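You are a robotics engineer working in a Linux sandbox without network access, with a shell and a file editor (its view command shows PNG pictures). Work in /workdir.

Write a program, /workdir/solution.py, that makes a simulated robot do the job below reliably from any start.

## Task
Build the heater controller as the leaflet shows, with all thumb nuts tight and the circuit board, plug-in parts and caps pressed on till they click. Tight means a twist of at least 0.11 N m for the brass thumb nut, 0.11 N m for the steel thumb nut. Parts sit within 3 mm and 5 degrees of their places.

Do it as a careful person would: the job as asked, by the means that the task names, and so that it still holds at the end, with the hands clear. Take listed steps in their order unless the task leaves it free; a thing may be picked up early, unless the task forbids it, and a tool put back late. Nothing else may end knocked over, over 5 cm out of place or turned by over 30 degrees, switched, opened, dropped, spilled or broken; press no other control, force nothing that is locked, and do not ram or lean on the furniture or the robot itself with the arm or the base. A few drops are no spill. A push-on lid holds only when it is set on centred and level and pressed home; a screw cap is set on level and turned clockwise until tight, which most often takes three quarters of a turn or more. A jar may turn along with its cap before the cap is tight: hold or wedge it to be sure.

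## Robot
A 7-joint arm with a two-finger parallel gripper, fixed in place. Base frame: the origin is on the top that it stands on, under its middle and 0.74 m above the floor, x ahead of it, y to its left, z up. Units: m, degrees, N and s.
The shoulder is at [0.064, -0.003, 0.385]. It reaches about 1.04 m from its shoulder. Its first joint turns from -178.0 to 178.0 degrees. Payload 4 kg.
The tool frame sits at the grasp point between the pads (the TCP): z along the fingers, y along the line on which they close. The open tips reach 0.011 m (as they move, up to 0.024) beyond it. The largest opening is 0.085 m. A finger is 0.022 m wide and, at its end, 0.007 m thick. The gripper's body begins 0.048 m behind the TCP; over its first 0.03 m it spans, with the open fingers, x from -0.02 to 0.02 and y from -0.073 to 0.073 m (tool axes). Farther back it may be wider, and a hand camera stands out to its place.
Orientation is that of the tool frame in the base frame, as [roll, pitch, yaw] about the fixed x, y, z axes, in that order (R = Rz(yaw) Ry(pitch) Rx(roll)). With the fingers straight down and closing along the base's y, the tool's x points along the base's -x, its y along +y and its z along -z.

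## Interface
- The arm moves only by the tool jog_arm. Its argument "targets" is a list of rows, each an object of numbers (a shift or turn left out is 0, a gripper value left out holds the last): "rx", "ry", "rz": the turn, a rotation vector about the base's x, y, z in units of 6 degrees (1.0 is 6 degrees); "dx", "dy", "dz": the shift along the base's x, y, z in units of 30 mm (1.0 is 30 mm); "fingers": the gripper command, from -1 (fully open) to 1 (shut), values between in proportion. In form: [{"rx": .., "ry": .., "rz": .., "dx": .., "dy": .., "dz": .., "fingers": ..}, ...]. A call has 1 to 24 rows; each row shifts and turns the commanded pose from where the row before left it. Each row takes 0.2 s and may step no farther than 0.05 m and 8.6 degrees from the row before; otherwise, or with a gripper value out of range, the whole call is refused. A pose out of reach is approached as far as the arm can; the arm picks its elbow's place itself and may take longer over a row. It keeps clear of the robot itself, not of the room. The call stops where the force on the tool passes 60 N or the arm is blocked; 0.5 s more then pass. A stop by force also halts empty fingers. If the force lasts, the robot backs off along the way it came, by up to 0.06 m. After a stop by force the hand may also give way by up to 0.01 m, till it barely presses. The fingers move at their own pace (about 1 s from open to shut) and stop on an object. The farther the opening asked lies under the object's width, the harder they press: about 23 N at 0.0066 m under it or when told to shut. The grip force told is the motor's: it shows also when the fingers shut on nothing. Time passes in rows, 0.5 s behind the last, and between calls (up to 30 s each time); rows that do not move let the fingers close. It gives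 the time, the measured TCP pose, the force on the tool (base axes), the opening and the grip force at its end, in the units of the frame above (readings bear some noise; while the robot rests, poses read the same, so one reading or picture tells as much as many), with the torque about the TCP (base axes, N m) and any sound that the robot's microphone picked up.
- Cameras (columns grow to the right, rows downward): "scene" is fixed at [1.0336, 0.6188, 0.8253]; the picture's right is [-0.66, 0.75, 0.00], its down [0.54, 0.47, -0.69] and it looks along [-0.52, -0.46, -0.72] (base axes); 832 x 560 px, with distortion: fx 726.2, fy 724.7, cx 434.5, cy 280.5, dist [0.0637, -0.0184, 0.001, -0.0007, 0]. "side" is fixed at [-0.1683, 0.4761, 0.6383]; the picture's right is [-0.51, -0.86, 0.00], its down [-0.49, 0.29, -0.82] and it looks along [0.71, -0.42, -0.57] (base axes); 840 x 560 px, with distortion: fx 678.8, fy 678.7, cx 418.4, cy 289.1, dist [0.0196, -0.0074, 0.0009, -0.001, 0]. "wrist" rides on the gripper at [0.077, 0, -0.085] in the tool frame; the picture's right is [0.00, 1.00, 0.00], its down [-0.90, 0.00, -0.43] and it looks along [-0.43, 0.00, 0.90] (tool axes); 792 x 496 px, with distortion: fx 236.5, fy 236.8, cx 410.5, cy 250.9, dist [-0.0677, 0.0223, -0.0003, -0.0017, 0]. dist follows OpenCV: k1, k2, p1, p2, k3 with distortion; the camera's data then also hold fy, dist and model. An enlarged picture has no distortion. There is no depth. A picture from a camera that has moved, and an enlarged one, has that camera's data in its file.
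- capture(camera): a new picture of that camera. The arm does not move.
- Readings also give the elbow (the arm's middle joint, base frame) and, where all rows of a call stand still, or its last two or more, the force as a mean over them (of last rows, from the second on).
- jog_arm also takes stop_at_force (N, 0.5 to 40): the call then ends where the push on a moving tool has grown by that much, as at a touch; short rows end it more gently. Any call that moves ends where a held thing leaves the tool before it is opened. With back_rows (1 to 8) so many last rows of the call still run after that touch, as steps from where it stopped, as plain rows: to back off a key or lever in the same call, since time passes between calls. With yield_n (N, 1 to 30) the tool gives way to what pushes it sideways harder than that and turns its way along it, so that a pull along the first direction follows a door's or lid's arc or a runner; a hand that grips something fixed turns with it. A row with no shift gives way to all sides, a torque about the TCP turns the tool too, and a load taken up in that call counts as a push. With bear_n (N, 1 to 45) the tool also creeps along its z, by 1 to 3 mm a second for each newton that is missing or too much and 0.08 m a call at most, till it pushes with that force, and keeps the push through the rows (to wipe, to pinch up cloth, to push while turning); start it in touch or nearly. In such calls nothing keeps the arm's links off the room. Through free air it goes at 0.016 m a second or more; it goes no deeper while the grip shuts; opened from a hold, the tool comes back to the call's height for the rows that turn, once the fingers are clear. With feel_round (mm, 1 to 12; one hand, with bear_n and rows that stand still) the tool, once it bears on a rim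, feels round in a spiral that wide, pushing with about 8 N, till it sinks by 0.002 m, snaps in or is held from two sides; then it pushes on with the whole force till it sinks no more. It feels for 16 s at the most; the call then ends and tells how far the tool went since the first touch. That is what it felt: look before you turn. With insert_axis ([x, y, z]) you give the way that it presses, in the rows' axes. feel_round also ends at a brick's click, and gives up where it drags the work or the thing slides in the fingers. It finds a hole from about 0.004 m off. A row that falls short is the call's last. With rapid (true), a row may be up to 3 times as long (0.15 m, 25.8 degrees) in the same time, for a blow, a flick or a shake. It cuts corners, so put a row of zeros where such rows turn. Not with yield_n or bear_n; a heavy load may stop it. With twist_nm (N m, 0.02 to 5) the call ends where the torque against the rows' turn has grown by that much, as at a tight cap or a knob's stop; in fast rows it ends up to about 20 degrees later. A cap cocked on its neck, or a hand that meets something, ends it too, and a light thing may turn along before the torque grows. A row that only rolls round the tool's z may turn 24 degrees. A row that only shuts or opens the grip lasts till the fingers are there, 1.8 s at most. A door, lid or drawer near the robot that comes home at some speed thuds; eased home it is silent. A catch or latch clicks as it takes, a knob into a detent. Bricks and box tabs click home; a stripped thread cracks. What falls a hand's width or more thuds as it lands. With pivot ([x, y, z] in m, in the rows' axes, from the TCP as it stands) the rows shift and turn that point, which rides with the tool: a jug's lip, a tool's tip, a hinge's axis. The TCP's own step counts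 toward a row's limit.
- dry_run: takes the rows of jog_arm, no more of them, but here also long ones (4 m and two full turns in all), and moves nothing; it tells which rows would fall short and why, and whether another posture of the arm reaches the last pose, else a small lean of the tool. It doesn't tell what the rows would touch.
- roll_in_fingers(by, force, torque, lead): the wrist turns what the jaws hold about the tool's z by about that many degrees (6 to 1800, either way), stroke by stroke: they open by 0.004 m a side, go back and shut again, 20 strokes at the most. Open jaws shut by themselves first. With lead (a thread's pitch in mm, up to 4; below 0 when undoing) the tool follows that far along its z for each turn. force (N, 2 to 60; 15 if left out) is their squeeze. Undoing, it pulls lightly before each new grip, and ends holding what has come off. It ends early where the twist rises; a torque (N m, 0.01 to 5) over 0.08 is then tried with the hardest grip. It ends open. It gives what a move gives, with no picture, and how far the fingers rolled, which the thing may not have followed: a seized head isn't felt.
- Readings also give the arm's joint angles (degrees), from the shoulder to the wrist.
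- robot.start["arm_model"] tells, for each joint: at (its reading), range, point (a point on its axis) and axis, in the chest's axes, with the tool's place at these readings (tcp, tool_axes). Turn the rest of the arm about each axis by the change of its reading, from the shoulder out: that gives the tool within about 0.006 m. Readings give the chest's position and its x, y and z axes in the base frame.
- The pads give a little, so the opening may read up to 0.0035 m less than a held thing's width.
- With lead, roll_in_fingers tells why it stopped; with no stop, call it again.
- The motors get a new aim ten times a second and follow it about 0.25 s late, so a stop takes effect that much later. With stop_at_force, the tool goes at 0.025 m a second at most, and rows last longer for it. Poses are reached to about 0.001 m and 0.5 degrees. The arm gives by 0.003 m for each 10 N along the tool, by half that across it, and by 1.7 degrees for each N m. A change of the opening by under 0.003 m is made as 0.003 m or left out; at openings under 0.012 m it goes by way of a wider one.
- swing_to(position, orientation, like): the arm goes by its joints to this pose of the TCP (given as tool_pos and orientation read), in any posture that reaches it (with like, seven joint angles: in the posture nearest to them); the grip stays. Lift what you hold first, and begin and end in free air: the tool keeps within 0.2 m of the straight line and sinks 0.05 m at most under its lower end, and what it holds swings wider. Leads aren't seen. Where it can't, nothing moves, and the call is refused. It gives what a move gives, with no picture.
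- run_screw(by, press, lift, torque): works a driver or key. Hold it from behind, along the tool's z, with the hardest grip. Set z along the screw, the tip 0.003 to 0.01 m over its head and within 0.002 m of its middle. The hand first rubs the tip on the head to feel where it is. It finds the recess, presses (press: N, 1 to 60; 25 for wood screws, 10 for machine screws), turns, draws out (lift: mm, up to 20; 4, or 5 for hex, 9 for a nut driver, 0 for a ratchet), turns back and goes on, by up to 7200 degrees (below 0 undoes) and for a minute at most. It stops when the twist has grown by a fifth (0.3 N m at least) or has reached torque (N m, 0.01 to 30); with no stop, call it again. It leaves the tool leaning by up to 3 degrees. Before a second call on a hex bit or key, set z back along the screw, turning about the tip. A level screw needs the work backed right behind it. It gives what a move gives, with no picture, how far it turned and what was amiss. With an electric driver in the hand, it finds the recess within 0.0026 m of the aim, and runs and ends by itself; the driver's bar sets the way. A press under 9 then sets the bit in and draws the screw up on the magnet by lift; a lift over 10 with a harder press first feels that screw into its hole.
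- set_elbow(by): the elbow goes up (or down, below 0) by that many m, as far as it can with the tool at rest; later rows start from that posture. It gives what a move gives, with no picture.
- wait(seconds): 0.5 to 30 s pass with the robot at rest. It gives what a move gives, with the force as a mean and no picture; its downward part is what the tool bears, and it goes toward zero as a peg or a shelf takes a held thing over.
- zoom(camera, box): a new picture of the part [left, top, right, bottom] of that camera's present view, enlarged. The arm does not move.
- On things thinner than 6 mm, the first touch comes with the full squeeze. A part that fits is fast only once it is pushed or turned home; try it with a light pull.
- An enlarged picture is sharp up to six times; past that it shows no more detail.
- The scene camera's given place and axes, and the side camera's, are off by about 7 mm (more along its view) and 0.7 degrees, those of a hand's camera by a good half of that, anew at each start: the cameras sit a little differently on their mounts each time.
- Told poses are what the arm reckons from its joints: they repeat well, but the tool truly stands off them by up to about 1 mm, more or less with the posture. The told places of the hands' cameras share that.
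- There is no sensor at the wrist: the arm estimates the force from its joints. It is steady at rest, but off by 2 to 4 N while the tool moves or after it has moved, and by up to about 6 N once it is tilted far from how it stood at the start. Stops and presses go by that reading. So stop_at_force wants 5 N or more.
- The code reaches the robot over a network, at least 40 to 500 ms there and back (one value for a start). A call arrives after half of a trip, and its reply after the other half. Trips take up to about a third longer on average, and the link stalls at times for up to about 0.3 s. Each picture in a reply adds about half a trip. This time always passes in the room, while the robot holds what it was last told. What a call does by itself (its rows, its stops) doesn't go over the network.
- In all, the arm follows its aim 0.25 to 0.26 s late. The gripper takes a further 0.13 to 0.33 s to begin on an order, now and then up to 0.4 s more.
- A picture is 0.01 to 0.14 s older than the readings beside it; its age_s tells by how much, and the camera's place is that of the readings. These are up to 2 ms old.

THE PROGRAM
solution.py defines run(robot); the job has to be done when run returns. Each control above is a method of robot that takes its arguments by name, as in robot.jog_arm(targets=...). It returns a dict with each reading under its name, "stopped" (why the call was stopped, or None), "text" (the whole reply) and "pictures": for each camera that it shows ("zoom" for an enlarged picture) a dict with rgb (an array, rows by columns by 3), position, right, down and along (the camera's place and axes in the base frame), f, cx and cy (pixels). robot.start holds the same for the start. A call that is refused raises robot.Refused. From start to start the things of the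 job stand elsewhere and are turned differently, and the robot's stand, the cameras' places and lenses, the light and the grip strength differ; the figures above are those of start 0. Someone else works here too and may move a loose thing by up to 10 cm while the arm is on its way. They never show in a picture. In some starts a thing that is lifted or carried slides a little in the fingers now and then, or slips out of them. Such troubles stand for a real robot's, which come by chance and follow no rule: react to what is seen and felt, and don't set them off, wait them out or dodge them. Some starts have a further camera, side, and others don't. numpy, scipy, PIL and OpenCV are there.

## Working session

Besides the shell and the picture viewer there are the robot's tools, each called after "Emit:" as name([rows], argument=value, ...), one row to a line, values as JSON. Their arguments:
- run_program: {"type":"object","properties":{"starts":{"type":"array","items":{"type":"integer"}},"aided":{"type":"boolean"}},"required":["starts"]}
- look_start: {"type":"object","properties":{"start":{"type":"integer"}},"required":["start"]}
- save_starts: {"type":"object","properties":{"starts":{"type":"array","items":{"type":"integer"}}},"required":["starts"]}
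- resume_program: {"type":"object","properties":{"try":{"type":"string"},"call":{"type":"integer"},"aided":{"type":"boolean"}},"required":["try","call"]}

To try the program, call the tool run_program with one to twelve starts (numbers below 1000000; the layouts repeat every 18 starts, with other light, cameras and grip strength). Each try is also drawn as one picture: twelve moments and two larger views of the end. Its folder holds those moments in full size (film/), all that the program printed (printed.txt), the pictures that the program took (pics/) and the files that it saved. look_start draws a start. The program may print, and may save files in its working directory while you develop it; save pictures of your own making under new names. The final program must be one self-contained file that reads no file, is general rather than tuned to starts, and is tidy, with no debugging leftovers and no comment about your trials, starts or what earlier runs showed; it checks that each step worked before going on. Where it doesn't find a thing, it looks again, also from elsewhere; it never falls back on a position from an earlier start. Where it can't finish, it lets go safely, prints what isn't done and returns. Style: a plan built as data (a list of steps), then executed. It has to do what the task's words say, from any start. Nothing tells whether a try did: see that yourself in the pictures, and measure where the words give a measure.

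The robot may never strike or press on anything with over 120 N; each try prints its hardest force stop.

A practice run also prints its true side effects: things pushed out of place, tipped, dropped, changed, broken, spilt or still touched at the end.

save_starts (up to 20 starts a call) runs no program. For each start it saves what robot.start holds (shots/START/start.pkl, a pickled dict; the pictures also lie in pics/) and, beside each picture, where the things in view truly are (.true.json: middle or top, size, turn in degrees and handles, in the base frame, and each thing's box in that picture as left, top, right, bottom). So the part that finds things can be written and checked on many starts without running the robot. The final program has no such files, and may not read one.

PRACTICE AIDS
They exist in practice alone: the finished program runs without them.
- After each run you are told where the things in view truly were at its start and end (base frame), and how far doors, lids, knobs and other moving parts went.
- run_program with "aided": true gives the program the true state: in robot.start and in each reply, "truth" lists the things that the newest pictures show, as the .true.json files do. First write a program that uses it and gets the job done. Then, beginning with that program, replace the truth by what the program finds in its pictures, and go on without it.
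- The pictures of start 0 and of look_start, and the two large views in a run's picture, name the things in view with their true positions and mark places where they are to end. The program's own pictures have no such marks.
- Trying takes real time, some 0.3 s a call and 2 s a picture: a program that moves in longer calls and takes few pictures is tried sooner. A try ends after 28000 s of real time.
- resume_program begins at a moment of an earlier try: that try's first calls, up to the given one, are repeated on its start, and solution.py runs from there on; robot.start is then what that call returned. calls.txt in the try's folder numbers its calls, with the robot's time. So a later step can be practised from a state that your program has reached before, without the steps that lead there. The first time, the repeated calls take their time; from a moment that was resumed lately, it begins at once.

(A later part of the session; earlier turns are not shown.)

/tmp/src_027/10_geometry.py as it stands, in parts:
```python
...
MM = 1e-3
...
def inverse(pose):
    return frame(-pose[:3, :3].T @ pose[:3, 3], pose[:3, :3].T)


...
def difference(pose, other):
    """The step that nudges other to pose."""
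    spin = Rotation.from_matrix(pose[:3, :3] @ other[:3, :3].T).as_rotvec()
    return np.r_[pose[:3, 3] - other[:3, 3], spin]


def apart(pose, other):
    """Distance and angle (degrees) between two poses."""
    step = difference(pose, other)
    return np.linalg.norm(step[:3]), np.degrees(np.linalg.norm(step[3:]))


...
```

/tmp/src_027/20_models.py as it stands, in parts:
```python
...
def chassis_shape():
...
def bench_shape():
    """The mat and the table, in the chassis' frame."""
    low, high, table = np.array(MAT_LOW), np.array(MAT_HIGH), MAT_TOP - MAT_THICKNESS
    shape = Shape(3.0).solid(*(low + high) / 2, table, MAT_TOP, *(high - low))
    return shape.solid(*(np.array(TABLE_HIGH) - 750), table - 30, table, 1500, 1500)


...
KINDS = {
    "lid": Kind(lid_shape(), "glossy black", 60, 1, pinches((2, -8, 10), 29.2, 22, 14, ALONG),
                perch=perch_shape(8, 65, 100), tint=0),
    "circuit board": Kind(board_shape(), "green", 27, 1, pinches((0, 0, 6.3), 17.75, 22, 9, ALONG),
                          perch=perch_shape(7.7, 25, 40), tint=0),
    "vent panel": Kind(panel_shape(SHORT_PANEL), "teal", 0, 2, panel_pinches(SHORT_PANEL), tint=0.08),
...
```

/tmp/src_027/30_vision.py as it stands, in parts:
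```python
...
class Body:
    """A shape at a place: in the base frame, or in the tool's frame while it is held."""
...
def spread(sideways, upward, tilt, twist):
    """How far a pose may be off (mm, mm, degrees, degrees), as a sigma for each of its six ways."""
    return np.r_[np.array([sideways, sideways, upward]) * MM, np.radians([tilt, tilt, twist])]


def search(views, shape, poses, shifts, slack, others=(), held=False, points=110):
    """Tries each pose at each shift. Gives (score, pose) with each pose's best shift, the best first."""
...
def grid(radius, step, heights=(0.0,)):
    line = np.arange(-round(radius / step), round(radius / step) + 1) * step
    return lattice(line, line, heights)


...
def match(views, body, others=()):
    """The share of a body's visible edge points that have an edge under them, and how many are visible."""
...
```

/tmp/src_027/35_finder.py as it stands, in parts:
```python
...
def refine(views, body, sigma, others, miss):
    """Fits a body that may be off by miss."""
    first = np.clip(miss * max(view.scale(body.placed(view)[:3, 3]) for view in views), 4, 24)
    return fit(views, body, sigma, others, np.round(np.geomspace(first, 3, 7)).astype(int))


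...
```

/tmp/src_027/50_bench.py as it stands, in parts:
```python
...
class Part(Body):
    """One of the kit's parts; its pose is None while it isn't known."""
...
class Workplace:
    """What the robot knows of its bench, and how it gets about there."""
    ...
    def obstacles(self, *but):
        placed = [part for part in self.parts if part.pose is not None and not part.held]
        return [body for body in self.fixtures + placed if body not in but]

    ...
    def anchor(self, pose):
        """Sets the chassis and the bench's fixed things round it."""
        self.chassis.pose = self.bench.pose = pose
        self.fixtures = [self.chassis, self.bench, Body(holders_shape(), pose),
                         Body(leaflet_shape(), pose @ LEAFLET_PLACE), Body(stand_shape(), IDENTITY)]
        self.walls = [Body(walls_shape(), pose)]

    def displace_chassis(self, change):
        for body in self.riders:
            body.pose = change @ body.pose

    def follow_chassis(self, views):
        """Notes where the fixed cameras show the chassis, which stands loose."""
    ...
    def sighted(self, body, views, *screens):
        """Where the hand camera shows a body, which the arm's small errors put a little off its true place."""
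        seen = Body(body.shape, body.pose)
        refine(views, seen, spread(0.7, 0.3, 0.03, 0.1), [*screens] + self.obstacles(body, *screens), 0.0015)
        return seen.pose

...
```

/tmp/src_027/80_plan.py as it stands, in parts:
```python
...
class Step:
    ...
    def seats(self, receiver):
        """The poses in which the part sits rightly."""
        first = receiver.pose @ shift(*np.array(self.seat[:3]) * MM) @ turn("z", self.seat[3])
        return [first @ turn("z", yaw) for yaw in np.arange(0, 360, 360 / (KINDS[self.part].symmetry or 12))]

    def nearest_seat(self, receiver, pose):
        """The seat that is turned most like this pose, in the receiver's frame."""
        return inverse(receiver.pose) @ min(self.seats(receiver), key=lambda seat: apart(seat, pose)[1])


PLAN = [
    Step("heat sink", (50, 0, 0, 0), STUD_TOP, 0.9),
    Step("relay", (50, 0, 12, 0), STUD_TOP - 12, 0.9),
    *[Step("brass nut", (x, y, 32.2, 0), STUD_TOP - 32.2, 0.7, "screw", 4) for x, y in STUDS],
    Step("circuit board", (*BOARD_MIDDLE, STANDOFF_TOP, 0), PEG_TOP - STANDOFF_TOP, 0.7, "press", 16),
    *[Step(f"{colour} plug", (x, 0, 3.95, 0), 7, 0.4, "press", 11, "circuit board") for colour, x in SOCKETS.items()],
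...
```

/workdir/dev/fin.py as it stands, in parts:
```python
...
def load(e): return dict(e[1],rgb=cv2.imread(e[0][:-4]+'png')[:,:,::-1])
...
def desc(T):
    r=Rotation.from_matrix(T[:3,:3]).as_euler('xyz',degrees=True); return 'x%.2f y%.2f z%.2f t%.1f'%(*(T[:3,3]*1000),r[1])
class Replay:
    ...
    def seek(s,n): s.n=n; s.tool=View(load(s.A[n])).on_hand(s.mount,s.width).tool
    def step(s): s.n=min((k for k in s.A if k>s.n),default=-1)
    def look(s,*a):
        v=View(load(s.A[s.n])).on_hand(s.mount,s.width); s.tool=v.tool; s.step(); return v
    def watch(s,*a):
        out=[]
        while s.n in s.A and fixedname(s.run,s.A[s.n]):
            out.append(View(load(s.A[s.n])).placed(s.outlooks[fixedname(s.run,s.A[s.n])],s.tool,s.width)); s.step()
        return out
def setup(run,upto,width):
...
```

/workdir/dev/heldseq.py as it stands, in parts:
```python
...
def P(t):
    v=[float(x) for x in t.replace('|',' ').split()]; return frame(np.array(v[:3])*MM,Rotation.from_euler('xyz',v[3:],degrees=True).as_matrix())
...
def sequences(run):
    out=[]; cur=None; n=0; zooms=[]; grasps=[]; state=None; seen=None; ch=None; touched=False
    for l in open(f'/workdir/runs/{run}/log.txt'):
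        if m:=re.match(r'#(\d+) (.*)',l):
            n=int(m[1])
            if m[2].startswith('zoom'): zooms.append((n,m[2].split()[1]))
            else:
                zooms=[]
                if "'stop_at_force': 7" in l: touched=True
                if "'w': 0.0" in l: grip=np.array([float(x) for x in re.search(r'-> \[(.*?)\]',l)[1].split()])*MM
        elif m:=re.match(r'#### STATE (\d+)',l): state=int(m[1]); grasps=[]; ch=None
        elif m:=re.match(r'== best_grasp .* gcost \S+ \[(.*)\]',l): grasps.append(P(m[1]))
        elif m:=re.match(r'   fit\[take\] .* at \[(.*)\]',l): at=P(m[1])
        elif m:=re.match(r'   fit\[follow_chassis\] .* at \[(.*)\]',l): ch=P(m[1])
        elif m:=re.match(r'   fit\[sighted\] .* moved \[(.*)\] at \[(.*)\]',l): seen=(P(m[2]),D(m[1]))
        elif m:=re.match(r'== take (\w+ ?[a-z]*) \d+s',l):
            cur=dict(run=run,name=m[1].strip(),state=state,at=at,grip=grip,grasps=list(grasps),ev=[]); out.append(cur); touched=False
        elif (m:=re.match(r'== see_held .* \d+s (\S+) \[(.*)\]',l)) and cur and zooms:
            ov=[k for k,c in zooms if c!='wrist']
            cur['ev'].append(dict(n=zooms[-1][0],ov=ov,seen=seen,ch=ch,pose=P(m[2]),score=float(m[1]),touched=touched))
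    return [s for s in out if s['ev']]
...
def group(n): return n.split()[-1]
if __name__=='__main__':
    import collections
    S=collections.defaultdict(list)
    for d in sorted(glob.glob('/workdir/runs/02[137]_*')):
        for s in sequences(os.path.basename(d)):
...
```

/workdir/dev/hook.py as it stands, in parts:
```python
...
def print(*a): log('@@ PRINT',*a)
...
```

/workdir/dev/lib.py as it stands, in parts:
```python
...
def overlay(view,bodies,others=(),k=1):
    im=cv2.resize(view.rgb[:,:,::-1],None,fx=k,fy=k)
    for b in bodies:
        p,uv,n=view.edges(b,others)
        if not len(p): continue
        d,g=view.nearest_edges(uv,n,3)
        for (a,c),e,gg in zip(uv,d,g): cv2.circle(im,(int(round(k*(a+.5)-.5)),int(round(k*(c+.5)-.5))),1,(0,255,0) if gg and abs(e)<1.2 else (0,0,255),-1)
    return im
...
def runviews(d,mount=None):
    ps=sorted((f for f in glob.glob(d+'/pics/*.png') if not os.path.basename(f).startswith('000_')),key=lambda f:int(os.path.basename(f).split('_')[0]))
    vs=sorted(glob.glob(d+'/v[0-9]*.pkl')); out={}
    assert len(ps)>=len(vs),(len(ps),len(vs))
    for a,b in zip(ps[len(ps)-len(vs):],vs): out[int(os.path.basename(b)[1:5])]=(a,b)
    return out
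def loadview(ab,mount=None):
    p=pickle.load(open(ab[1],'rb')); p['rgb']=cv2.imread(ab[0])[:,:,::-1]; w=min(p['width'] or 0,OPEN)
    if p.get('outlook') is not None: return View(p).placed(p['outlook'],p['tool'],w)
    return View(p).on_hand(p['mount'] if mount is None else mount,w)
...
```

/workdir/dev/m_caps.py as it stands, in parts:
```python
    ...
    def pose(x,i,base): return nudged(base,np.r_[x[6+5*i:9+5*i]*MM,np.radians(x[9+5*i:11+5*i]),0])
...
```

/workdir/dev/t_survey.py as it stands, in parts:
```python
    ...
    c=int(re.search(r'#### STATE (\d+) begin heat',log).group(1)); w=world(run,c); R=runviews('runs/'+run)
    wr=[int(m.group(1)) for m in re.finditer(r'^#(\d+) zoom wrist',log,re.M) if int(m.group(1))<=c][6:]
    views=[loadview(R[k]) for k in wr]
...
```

View /tmp/sheet.png

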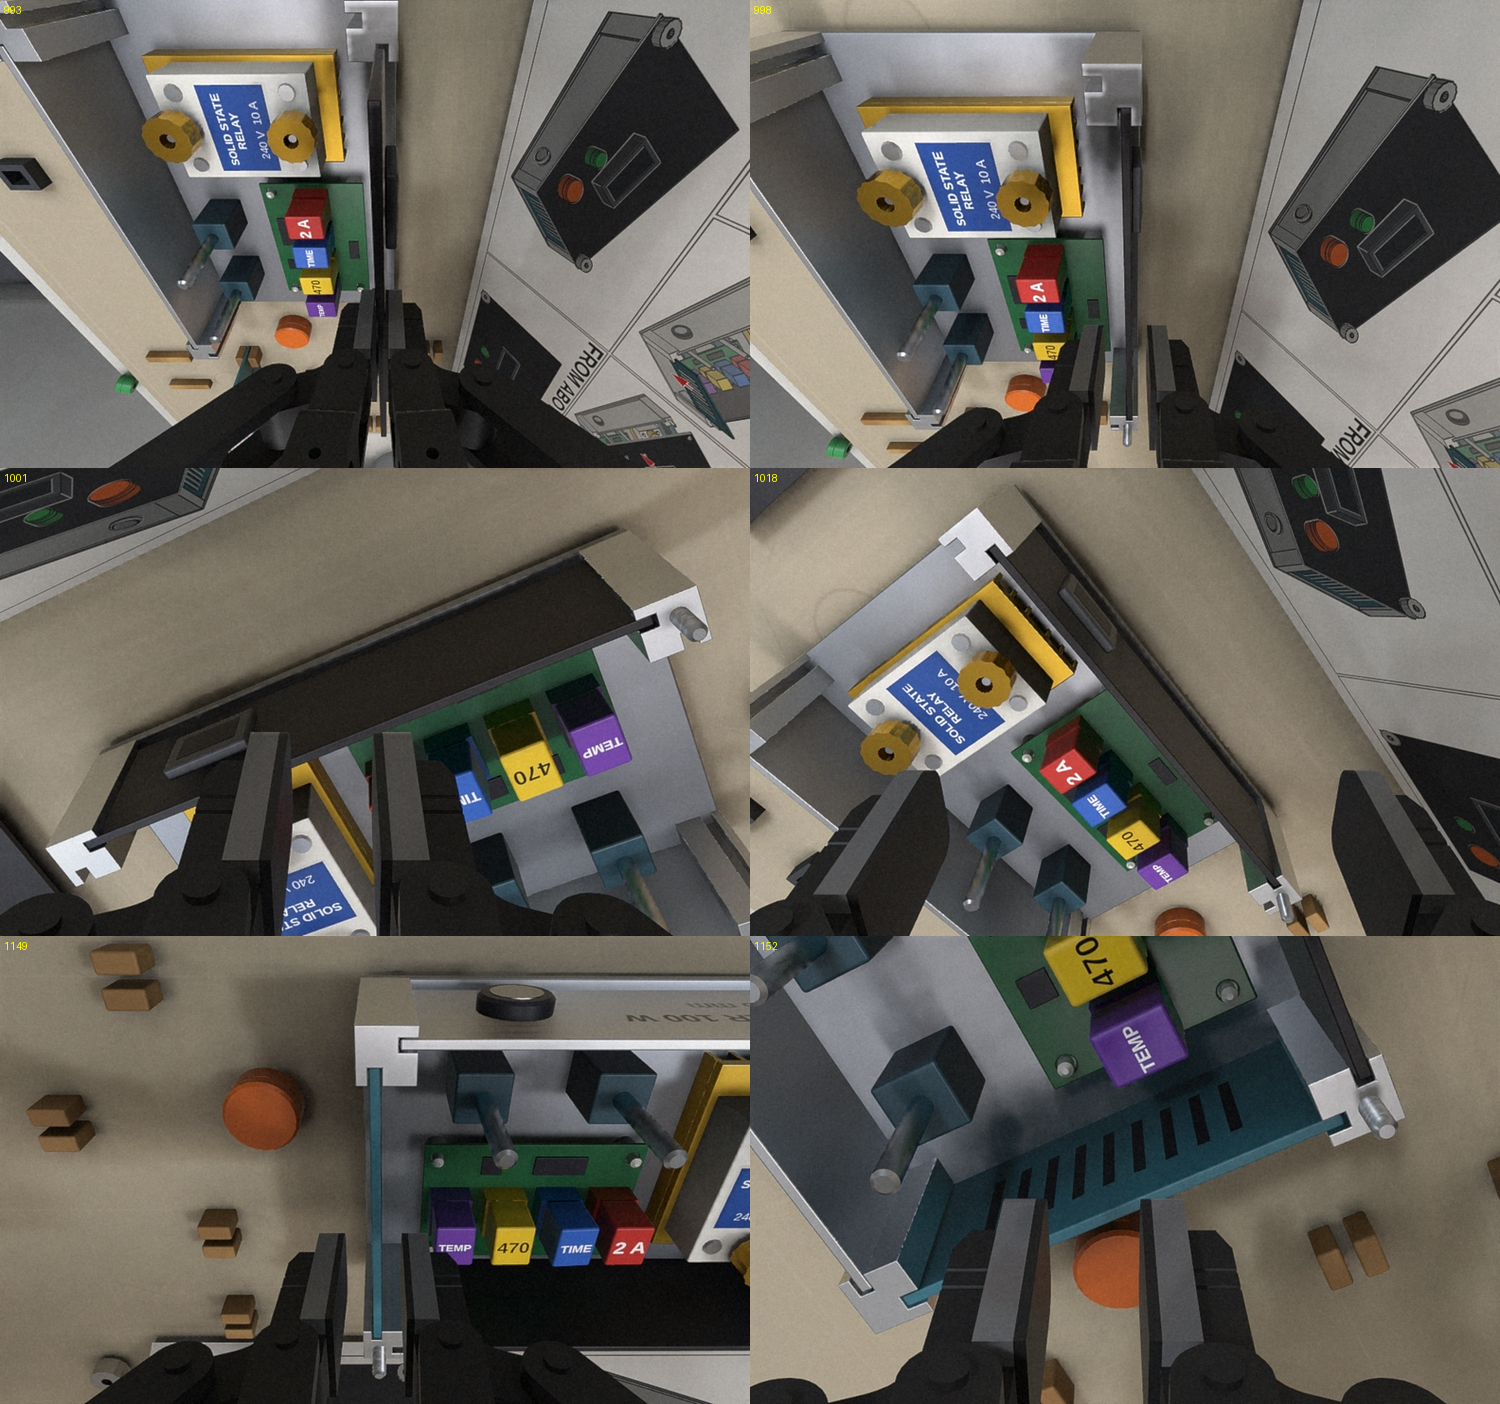

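```bash
cd /workdir; export OMP_NUM_THREADS=1 OPENBLAS_NUM_THREADS=1; cat > dev/t_check118.py <<'E'
exec(open('/workdir/dev/fin.py').read())
run='028_start118'
ims=[]
for k,w,a,b,si in ((10,0.015,998,1001,0),(10,0.0,1010,1012,0),(10,0.015,1051,1054,0),(12,0.015,1149,1152,0),(12,0.0,1161,1164,0)):
    hand,place,f=setup(run,k,w); ch=hand.ch; part=place.parts[k]; step=PLAN[k]; receiver=place.chassis
    hand.seek(a); views=[hand.look()]; hand.seek(b); views.append(hand.look()); place.follow_chassis(hand.watch())
    for seat0 in step.seats(receiver):
        relative=inverse(receiver.pose)@seat0
        part.pose, others = receiver.pose @ relative, place.obstacles(part)
        seen=place.sighted(receiver, views, part); seat = seen @ relative
        shifts = grid(0.0015, 0.0005, np.arange(-1.5, step.entry + 6, 0.5) * MM)
        s0,part.pose = search(views, part.shape, [seat], shifts, 0.0005, others, points=200)[0]; p0=part.pose
        part.score = refine(views, part, spread(0.7, 1, 1, 1), others, 0.001)
        each=[desc(inverse(receiver.pose)@place.sighted(receiver,[v],part)) for v in views]
        print(k,a,'search %.2f'%s0,desc(inverse(seat)@p0),'fit %.2f'%part.score,desc(inverse(seat)@part.pose),'%.1f'%apart(seat,part.pose)[1],['%.2f/%d'%match([v],part,others) for v in views],each)
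    ims.append(np.hstack([overlay(v,[part],others) for v in views]))
cv2.imwrite('/tmp/sheet.png',np.vstack([ims[0],ims[3]]))
E
python3 dev/t_check118.py
```

```text
10 998 search 0.75 x-1.07 y-0.34 z-1.00 t0.0 fit 0.66 x-1.06 y-0.31 z-1.38 t-0.2 0.3 ['0.74/108', '0.44/62'] ['x-0.94 y-0.77 z0.17 t-0.0', 'x-0.27 y-0.93 z-0.05 t-0.0']
10 1010 search 0.70 x-1.06 y-0.34 z2.50 t0.0 fit 0.69 x-0.77 y-1.99 z2.93 t-0.2 2.0 ['0.65/83', '0.68/130'] ['x-1.02 y-0.27 z0.62 t0.0', 'x-0.17 y-0.86 z-0.10 t-0.0']
10 1051 search 0.79 x1.40 y-0.74 z-1.00 t0.0 fit 0.81 x1.40 y-0.80 z-1.00 t0.2 0.4 ['0.72/110', '0.88/58'] ['x-1.04 y-0.45 z0.35 t-0.0', 'x0.17 y0.45 z-0.02 t0.0']
12 1149 search 0.80 x-0.73 y-1.40 z3.50 t0.0 fit 0.79 x-0.87 y-1.24 z3.53 t0.1 0.7 ['0.63/92', '0.90/80'] ['x0.65 y1.15 z0.38 t0.0', 'x-0.74 y0.96 z0.39 t0.0']
12 1149 search 0.80 x0.73 y1.40 z3.50 t0.0 fit 0.79 x0.87 y1.24 z3.53 t-0.1 0.7 ['0.63/92', '0.90/80'] ['x0.65 y1.15 z0.38 t0.0', 'x-0.74 y0.96 z0.39 t0.0']
12 1161 search 0.80 x-0.02 y-1.42 z3.00 t0.0 fit 0.82 x0.10 y-0.95 z2.20 t0.3 0.6 ['0.60/59', '0.91/87'] ['x0.50 y1.17 z0.16 t0.0', 'x-0.40 y0.61 z0.40 t0.0']
12 1161 search 0.80 x0.02 y1.42 z3.00 t0.0 fit 0.82 x-0.10 y0.95 z2.20 t-0.3 0.6 ['0.60/59', '0.91/87'] ['x0.50 y1.17 z0.16 t0.0', 'x-0.40 y0.61 z0.40 t0.0']
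```

```bash
cd /workdir; export OMP_NUM_THREADS=1 OPENBLAS_NUM_THREADS=1; cat > dev/checkseq.py <<'E'
src=open('/workdir/dev/heldseq.py').read().split("if __name__")[0]; exec(src)
def checks(run):
    out=[]; wr=[]; idx=-1
    for l in open(f'/workdir/runs/{run}/log.txt'):
        if m:=re.match(r'#(\d+) (.*)',l):
            if m[2].startswith('zoom wrist'): wr.append(int(m[1]))
        elif m:=re.match(r'#### STATE (\d+) begin (.*)',l):
            state=int(m[1]); parts=pickle.load(open(f'/workdir/runs/{run}/s{state:04d}.pkl','rb'))['parts']; idx=[p[2] for p in parts].index(False)
        elif m:=re.match(r'   fit\[follow_chassis\] .* at \[(.*)\]',l): ch=P(m[1])
        elif m:=re.match(r'== check .* \d+s (True|False) (\S+) \[(.*)\]',l):
            out.append(dict(run=run,state=state,idx=idx,views=wr[-2:],ch=ch,ok=m[1]=='True',score=float(m[2]),pose=P(m[3])))
    return out
def world(c):
    d=pickle.load(open(f"/workdir/runs/{c['run']}/s{c['state']:04d}.pkl",'rb'))
    place=Workplace.__new__(Workplace); place.chassis,place.bench=Body(chassis_shape(),None),Body(bench_shape(),None)
    place.parts=[Part(KINDS[s.part].shape,None,name=s.part) for s in PLAN]; place.feet=[]; place.anchor(d['bench']); place.chassis.pose=d['chassis']
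    for p,q in zip(place.parts,d['parts']): p.pose,p.held,p.seated,p.score=q
    if c['ch'] is not None: place.displace_chassis(d['bench']@c['ch']@np.linalg.inv(place.chassis.pose))
    return place
def replay(c,R,mode):
    place=world(c); part=place.parts[c['idx']]; step=PLAN[c['idx']]
    receiver=next((o for o in place.parts if o.name==step.onto),place.chassis)
    relative=step.nearest_seat(receiver,place.chassis.pose@c['pose']); views=[loadview(R[n]) for n in c['views']]
    part.pose,others=receiver.pose@relative,place.obstacles(part)
    if mode==0: seat=place.sighted(receiver,views,part)@relative
    elif mode==1:
        for v in views: v.camera=receiver.pose@inverse(place.sighted(receiver,[v],part))@v.camera
        seat=part.pose
    shifts=grid(0.0015,0.0005,np.arange(-1.5,step.entry+6,0.5)*MM)
    part.pose=search(views,part.shape,[seat],shifts,0.0005,others,points=200)[0][1]
    score=refine(views,part,spread(0.7,1,1,1),others,0.001)
    miss,angle=difference(part.pose,seat)[:3]*1000,apart(part.pose,seat)[1]
    return score,np.hypot(*miss[:2]),miss[2],angle
if __name__=='__main__':
    res=[]
    for d in sorted(glob.glob('/workdir/runs/02[137]_*'))[int(sys.argv[1])::2]:
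        R=runviews(d)
        for c in checks(os.path.basename(d)):
            res.append((c,[replay(c,R,m) for m in (0,1)]))
    pickle.dump(res,open(f'/tmp/chk{sys.argv[1]}.pkl','wb'))
E
(time python3 dev/checkseq.py 0) 2>&1 | tail -5 & python3 dev/checkseq.py 1 2>&1 | tail -5; wait
cat > dev/checkstat.py <<'E'
import pickle,collections,numpy as np
exec(open('/workdir/dev/lib.py').read())
res=pickle.load(open('/tmp/chk0.pkl','rb'))+pickle.load(open('/tmp/chk1.pkl','rb'))
S=collections.defaultdict(list)
for c,r in res:
    if c['ok']: S[PLAN[c['idx']].part.split()[-1] if 'nut' not in PLAN[c['idx']].part else PLAN[c['idx']].part].append(r)
    else: print('NOT OK',c['run'],c['views'],PLAN[c['idx']].part,np.round(r,1).tolist())
for k,v in S.items():
    a=np.array(v)
    for m in range(a.shape[1]):
        x=a[:,m]; print(k.ljust(10),m,len(x),'score min/5%%/med %.2f %.2f %.2f'%tuple(np.percentile(x[:,0],[0,5,50])),'xy max %.1f'%x[:,1].max(),'z mean %.2f sd %.2f min %.1f max %.1f'%(x[:,2].mean(),x[:,2].std(),x[:,2].min(),x[:,2].max()),'ang max %.1f'%x[:,3].max())
E
python3 dev/checkstat.py
```

```text
real	2m55.438s
user	2m45.167s
sys	0m7.198s
NOT OK 021_start0 [1080, 1082] silver panel [[0.3, 1.9, 14.4, 1.0], [0.3, 1.9, 14.3, 1.0]]
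NOT OK 021_start0 [1091, 1093] silver panel [[0.3, 1.3, 6.1, 0.5], [0.3, 1.3, 6.0, 0.4]]
NOT OK 021_start0 [1102, 1104] silver panel [[0.3, 1.0, 5.8, 0.4], [0.3, 1.0, 5.7, 0.4]]
NOT OK 021_start0 [1113, 1115] silver panel [[0.3, 0.9, 6.3, 0.6], [0.3, 1.0, 6.0, 0.7]]
NOT OK 021_start0 [1124, 1126] silver panel [[0.2, 1.4, 5.2, 0.5], [0.2, 1.5, 5.3, 0.5]]
NOT OK 021_start0 [1135, 1137] silver panel [[0.3, 1.3, 5.6, 0.4], [0.3, 1.2, 5.5, 0.3]]
NOT OK 021_start0 [1146, 1148] silver panel [[0.4, 1.1, 5.5, 1.4], [0.3, 1.1, 5.6, 1.0]]
NOT OK 021_start0 [1157, 1159] silver panel [[0.3, 1.0, 6.0, 0.9], [0.3, 1.0, 5.9, 0.8]]
NOT OK 021_start0 [1168, 1170] silver panel [[0.4, 1.1, 5.6, 0.6], [0.3, 0.9, 6.0, 0.6]]
NOT OK 021_start0 [1179, 1181] silver panel [[0.3, 1.1, 6.0, 0.3], [0.3, 0.9, 5.9, 0.3]]
NOT OK 021_start0 [1220, 1222] silver panel [[0.3, 1.1, 15.3, 0.5], [0.3, 2.1, 14.4, 0.6]]
NOT OK 021_start0 [1318, 1320] silver panel [[0.0, 2.1, -1.5, 0.0], [0.0, 2.1, -1.5, 0.0]]
NOT OK 021_start0 [1504, 1506] silver panel [[0.7, 2.4, 3.4, 0.2], [0.2, 2.5, 23.9, 1.6]]
NOT OK 021_start0 [1510, 1512] silver panel [[0.0, 2.1, -1.5, 0.0], [0.0, 2.1, 34.0, 0.0]]
NOT OK 021_start0 [1516, 1518] silver panel [[0.0, 1.4, 29.5, 0.1], [0.1, 1.0, 28.2, 1.3]]
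NOT OK 021_start0 [1522, 1524] silver panel [[0.1, 1.4, 13.0, 0.6], [0.1, 1.7, 13.4, 0.4]]
NOT OK 021_start0 [1528, 1530] silver panel [[0.3, 0.9, 17.0, 1.5], [0.3, 1.1, 19.8, 1.5]]
NOT OK 021_start0 [1534, 1536] silver panel [[0.0, 1.5, 35.0, 0.0], [0.0, 1.1, 35.5, 0.0]]
NOT OK 021_start0 [1540, 1542] silver panel [[0.0, 2.0, 31.9, 0.3], [0.0, 1.4, 29.9, 0.3]]
NOT OK 021_start0 [1546, 1548] silver panel [[0.3, 0.9, 22.8, 1.3], [0.1, 1.7, 29.1, 0.5]]
NOT OK 021_start0 [1552, 1554] silver panel [[0.1, 2.0, 11.2, 0.5], [0.1, 1.8, 8.0, 0.9]]
NOT OK 021_start0 [1589, 1591] silver panel [[0.0, 1.1, -1.5, 0.0], [0.8, 2.0, 1.5, 0.2]]
NOT OK 021_start0 [1595, 1597] silver panel [[0.0, 1.4, -0.5, 0.0], [0.0, 2.1, -1.5, 0.0]]
NOT OK 021_start0 [1601, 1603] silver panel [[0.2, 1.6, 33.1, 0.9], [0.2, 1.6, 33.1, 0.9]]
NOT OK 021_start0 [1607, 1609] silver panel [[0.2, 2.1, 30.4, 1.2], [0.2, 2.4, 29.9, 1.0]]
NOT OK 021_start0 [1613, 1615] silver panel [[0.0, 2.1, -1.5, 0.0], [0.0, 2.1, -1.5, 0.0]]
NOT OK 021_start0 [1619, 1621] silver panel [[0.1, 1.0, 29.1, 1.6], [0.1, 1.0, 29.1, 1.6]]
NOT OK 021_start0 [1625, 1627] silver panel [[0.3, 1.6, 18.6, 1.6], [0.3, 1.4, 18.9, 1.2]]
NOT OK 021_start0 [1631, 1633] silver panel [[0.6, 1.3, -0.1, 0.1], [0.6, 1.3, -0.1, 0.1]]
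NOT OK 021_start0 [1637, 1639] silver panel [[0.0, 2.1, -1.5, 0.0], [0.0, 2.1, -1.5, 0.0]]
NOT OK 021_start0 [1643, 1645] silver panel [[0.0, 1.4, -1.5, 0.0], [0.0, 1.4, -1.5, 0.0]]
NOT OK 027_start109 [198, 200] brass nut [[0.9, 0.1, 4.8, 0.2], [0.9, 0.1, 4.8, 0.2]]
NOT OK 027_start109 [213, 215] brass nut [[0.9, 0.1, 4.7, 0.7], [0.9, 0.1, 4.8, 0.7]]
sink       0 26 score min/5%/med 0.59 0.75 0.91 xy max 2.3 z mean 0.32 sd 0.40 min -1.4 max 0.8 ang max 2.2
sink       1 26 score min/5%/med 0.51 0.85 0.94 xy max 1.6 z mean 0.33 sd 0.61 min -2.6 max 0.7 ang max 1.2
relay      0 26 score min/5%/med 0.73 0.80 0.90 xy max 0.9 z mean 0.42 sd 0.14 min 0.1 max 0.7 ang max 0.7
relay      1 26 score min/5%/med 0.85 0.88 0.94 xy max 0.9 z mean 0.44 sd 0.11 min 0.2 max 0.7 ang max 0.6
brass nut  0 51 score min/5%/med 0.59 0.70 0.87 xy max 0.8 z mean -0.13 sd 0.22 min -0.6 max 0.4 ang max 0.9
brass nut  1 51 score min/5%/med 0.82 0.86 0.90 xy max 0.2 z mean -0.09 sd 0.20 min -0.5 max 0.3 ang max 0.7
board      0 25 score min/5%/med 0.77 0.79 0.91 xy max 0.2 z mean 0.03 sd 0.15 min -0.2 max 0.2 ang max 0.5
board      1 25 score min/5%/med 0.87 0.87 0.92 xy max 0.2 z mean 0.15 sd 0.12 min -0.0 max 0.4 ang max 0.3
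plug       0 100 score min/5%/med 0.74 0.81 0.93 xy max 0.9 z mean 0.10 sd 0.24 min -0.5 max 1.0 ang max 2.8
plug       1 100 score min/5%/med 0.83 0.86 0.94 xy max 0.9 z mean 0.10 sd 0.16 min -0.2 max 0.8 ang max 2.8
panel      0 108 score min/5%/med 0.00 0.00 0.85 xy max 2.7 z mean 3.89 sd 8.64 min -2.0 max 34.7 ang max 2.0
panel      1 108 score min/5%/med 0.00 0.00 0.86 xy max 2.3 z mean 4.17 sd 9.00 min -1.6 max 39.2 ang max 2.0
lid        0 19 score min/5%/med 0.73 0.77 0.83 xy max 0.9 z mean 0.25 sd 0.18 min -0.2 max 0.5 ang max 0.4
lid        1 19 score min/5%/med 0.78 0.81 0.84 xy max 1.0 z mean 0.29 sd 0.13 min 0.0 max 0.6 ang max 0.3
steel nut  0 38 score min/5%/med 0.59 0.62 0.85 xy max 1.1 z mean 0.27 sd 0.31 min -0.3 max 1.0 ang max 0.9
steel nut  1 38 score min/5%/med 0.58 0.68 0.84 xy max 1.2 z mean 0.26 sd 0.50 min -0.6 max 1.7 ang max 1.0
cap        0 38 score min/5%/med 0.67 0.79 0.88 xy max 1.5 z mean 0.84 sd 0.22 min 0.5 max 1.3 ang max 0.5
cap        1 38 score min/5%/med 0.61 0.69 0.87 xy max 1.5 z mean 0.71 sd 0.42 min -0.2 max 2.5 ang max 0.7
```

```bash
cd /workdir; export OMP_NUM_THREADS=1 OPENBLAS_NUM_THREADS=1; cat > /tmp/p.py <<'E'
import pickle,collections,numpy as np
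exec(open('/workdir/dev/lib.py').read())
res=pickle.load(open('/tmp/chk0.pkl','rb'))+pickle.load(open('/tmp/chk1.pkl','rb'))
seen=set(); rows=[]
for c,r in res:
    key=(c['run'],c['idx'])
    if c['ok'] and key not in seen and abs(r[0][0]-c['score'])<0.1:
        seen.add(key)
        if 'panel' in PLAN[c['idx']].part: rows.append((c,r))
        elif max(abs(r[0][2]),abs(r[1][2]))>1.4: print(PLAN[c['idx']].part,c['run'],c['views'],np.round(r,2).tolist())
a=np.array([r for c,r in rows]); print(len(a))
for m in (0,1):
    x=a[:,m]; print(m,'score',np.round(np.percentile(x[:,0],[0,5,50]),2),'z',np.round(np.percentile(x[:,2],[0,5,25,50,75,95,100]),1),'sd %.2f'%x[:,2].std())
for c,r in rows:
    if max(abs(r[0][2]),abs(r[1][2]))>1.3: print(PLAN[c['idx']].part,c['run'],c['views'],np.round(r,2).tolist())
E
python3 /tmp/p.py
```

```text
orange cap 021_start4 [1290, 1292] [[0.89, 0.28, 1.22, 0.14], [0.82, 0.21, 1.61, 0.68]]
steel nut 023_start16 [1265, 1267] [[0.6, 0.64, 0.88, 0.53], [0.81, 0.52, 1.66, 0.34]]
green cap 027_start110 [1009, 1011] [[0.91, 0.16, 0.9, 0.23], [0.61, 0.69, 2.45, 0.65]]
heat sink 023_start11 [166, 170] [[0.59, 2.32, -1.44, 2.23], [0.51, 1.56, -2.63, 1.17]]
77
0 score [0.73 0.79 0.87] z [-2.  -0.3  0.3  0.7  0.9  1.3  1.6] sd 0.56
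1 score [0.77 0.8  0.89] z [-0.8  0.3  0.5  0.6  0.8  1.2  1.5] sd 0.33
black panel 021_start4 [912, 915] [[0.84, 0.39, 1.56, 0.37], [0.87, 1.02, 0.48, 0.13]]
vent panel 021_start4 [975, 977] [[0.88, 0.89, 1.65, 0.44], [0.92, 0.39, 1.22, 0.32]]
vent panel 021_start6 [891, 893] [[0.84, 0.51, 0.87, 0.56], [0.87, 0.52, 1.48, 0.64]]
vent panel 021_start6 [940, 943] [[0.78, 1.32, 1.06, 0.3], [0.85, 1.79, 1.33, 0.75]]
vent panel 027_start114 [721, 723] [[0.9, 0.77, 1.16, 0.55], [0.84, 0.96, 1.36, 0.03]]
silver panel 021_start1 [779, 785] [[0.82, 1.5, -2.0, 0.24], [0.8, 0.65, 0.61, 0.37]]
vent panel 021_start5 [1002, 1004] [[0.91, 1.46, 0.61, 0.62], [0.87, 1.39, 1.46, 0.29]]
vent panel 027_start113 [760, 762] [[0.89, 0.51, 1.38, 0.63], [0.95, 0.63, 0.49, 0.37]]
```

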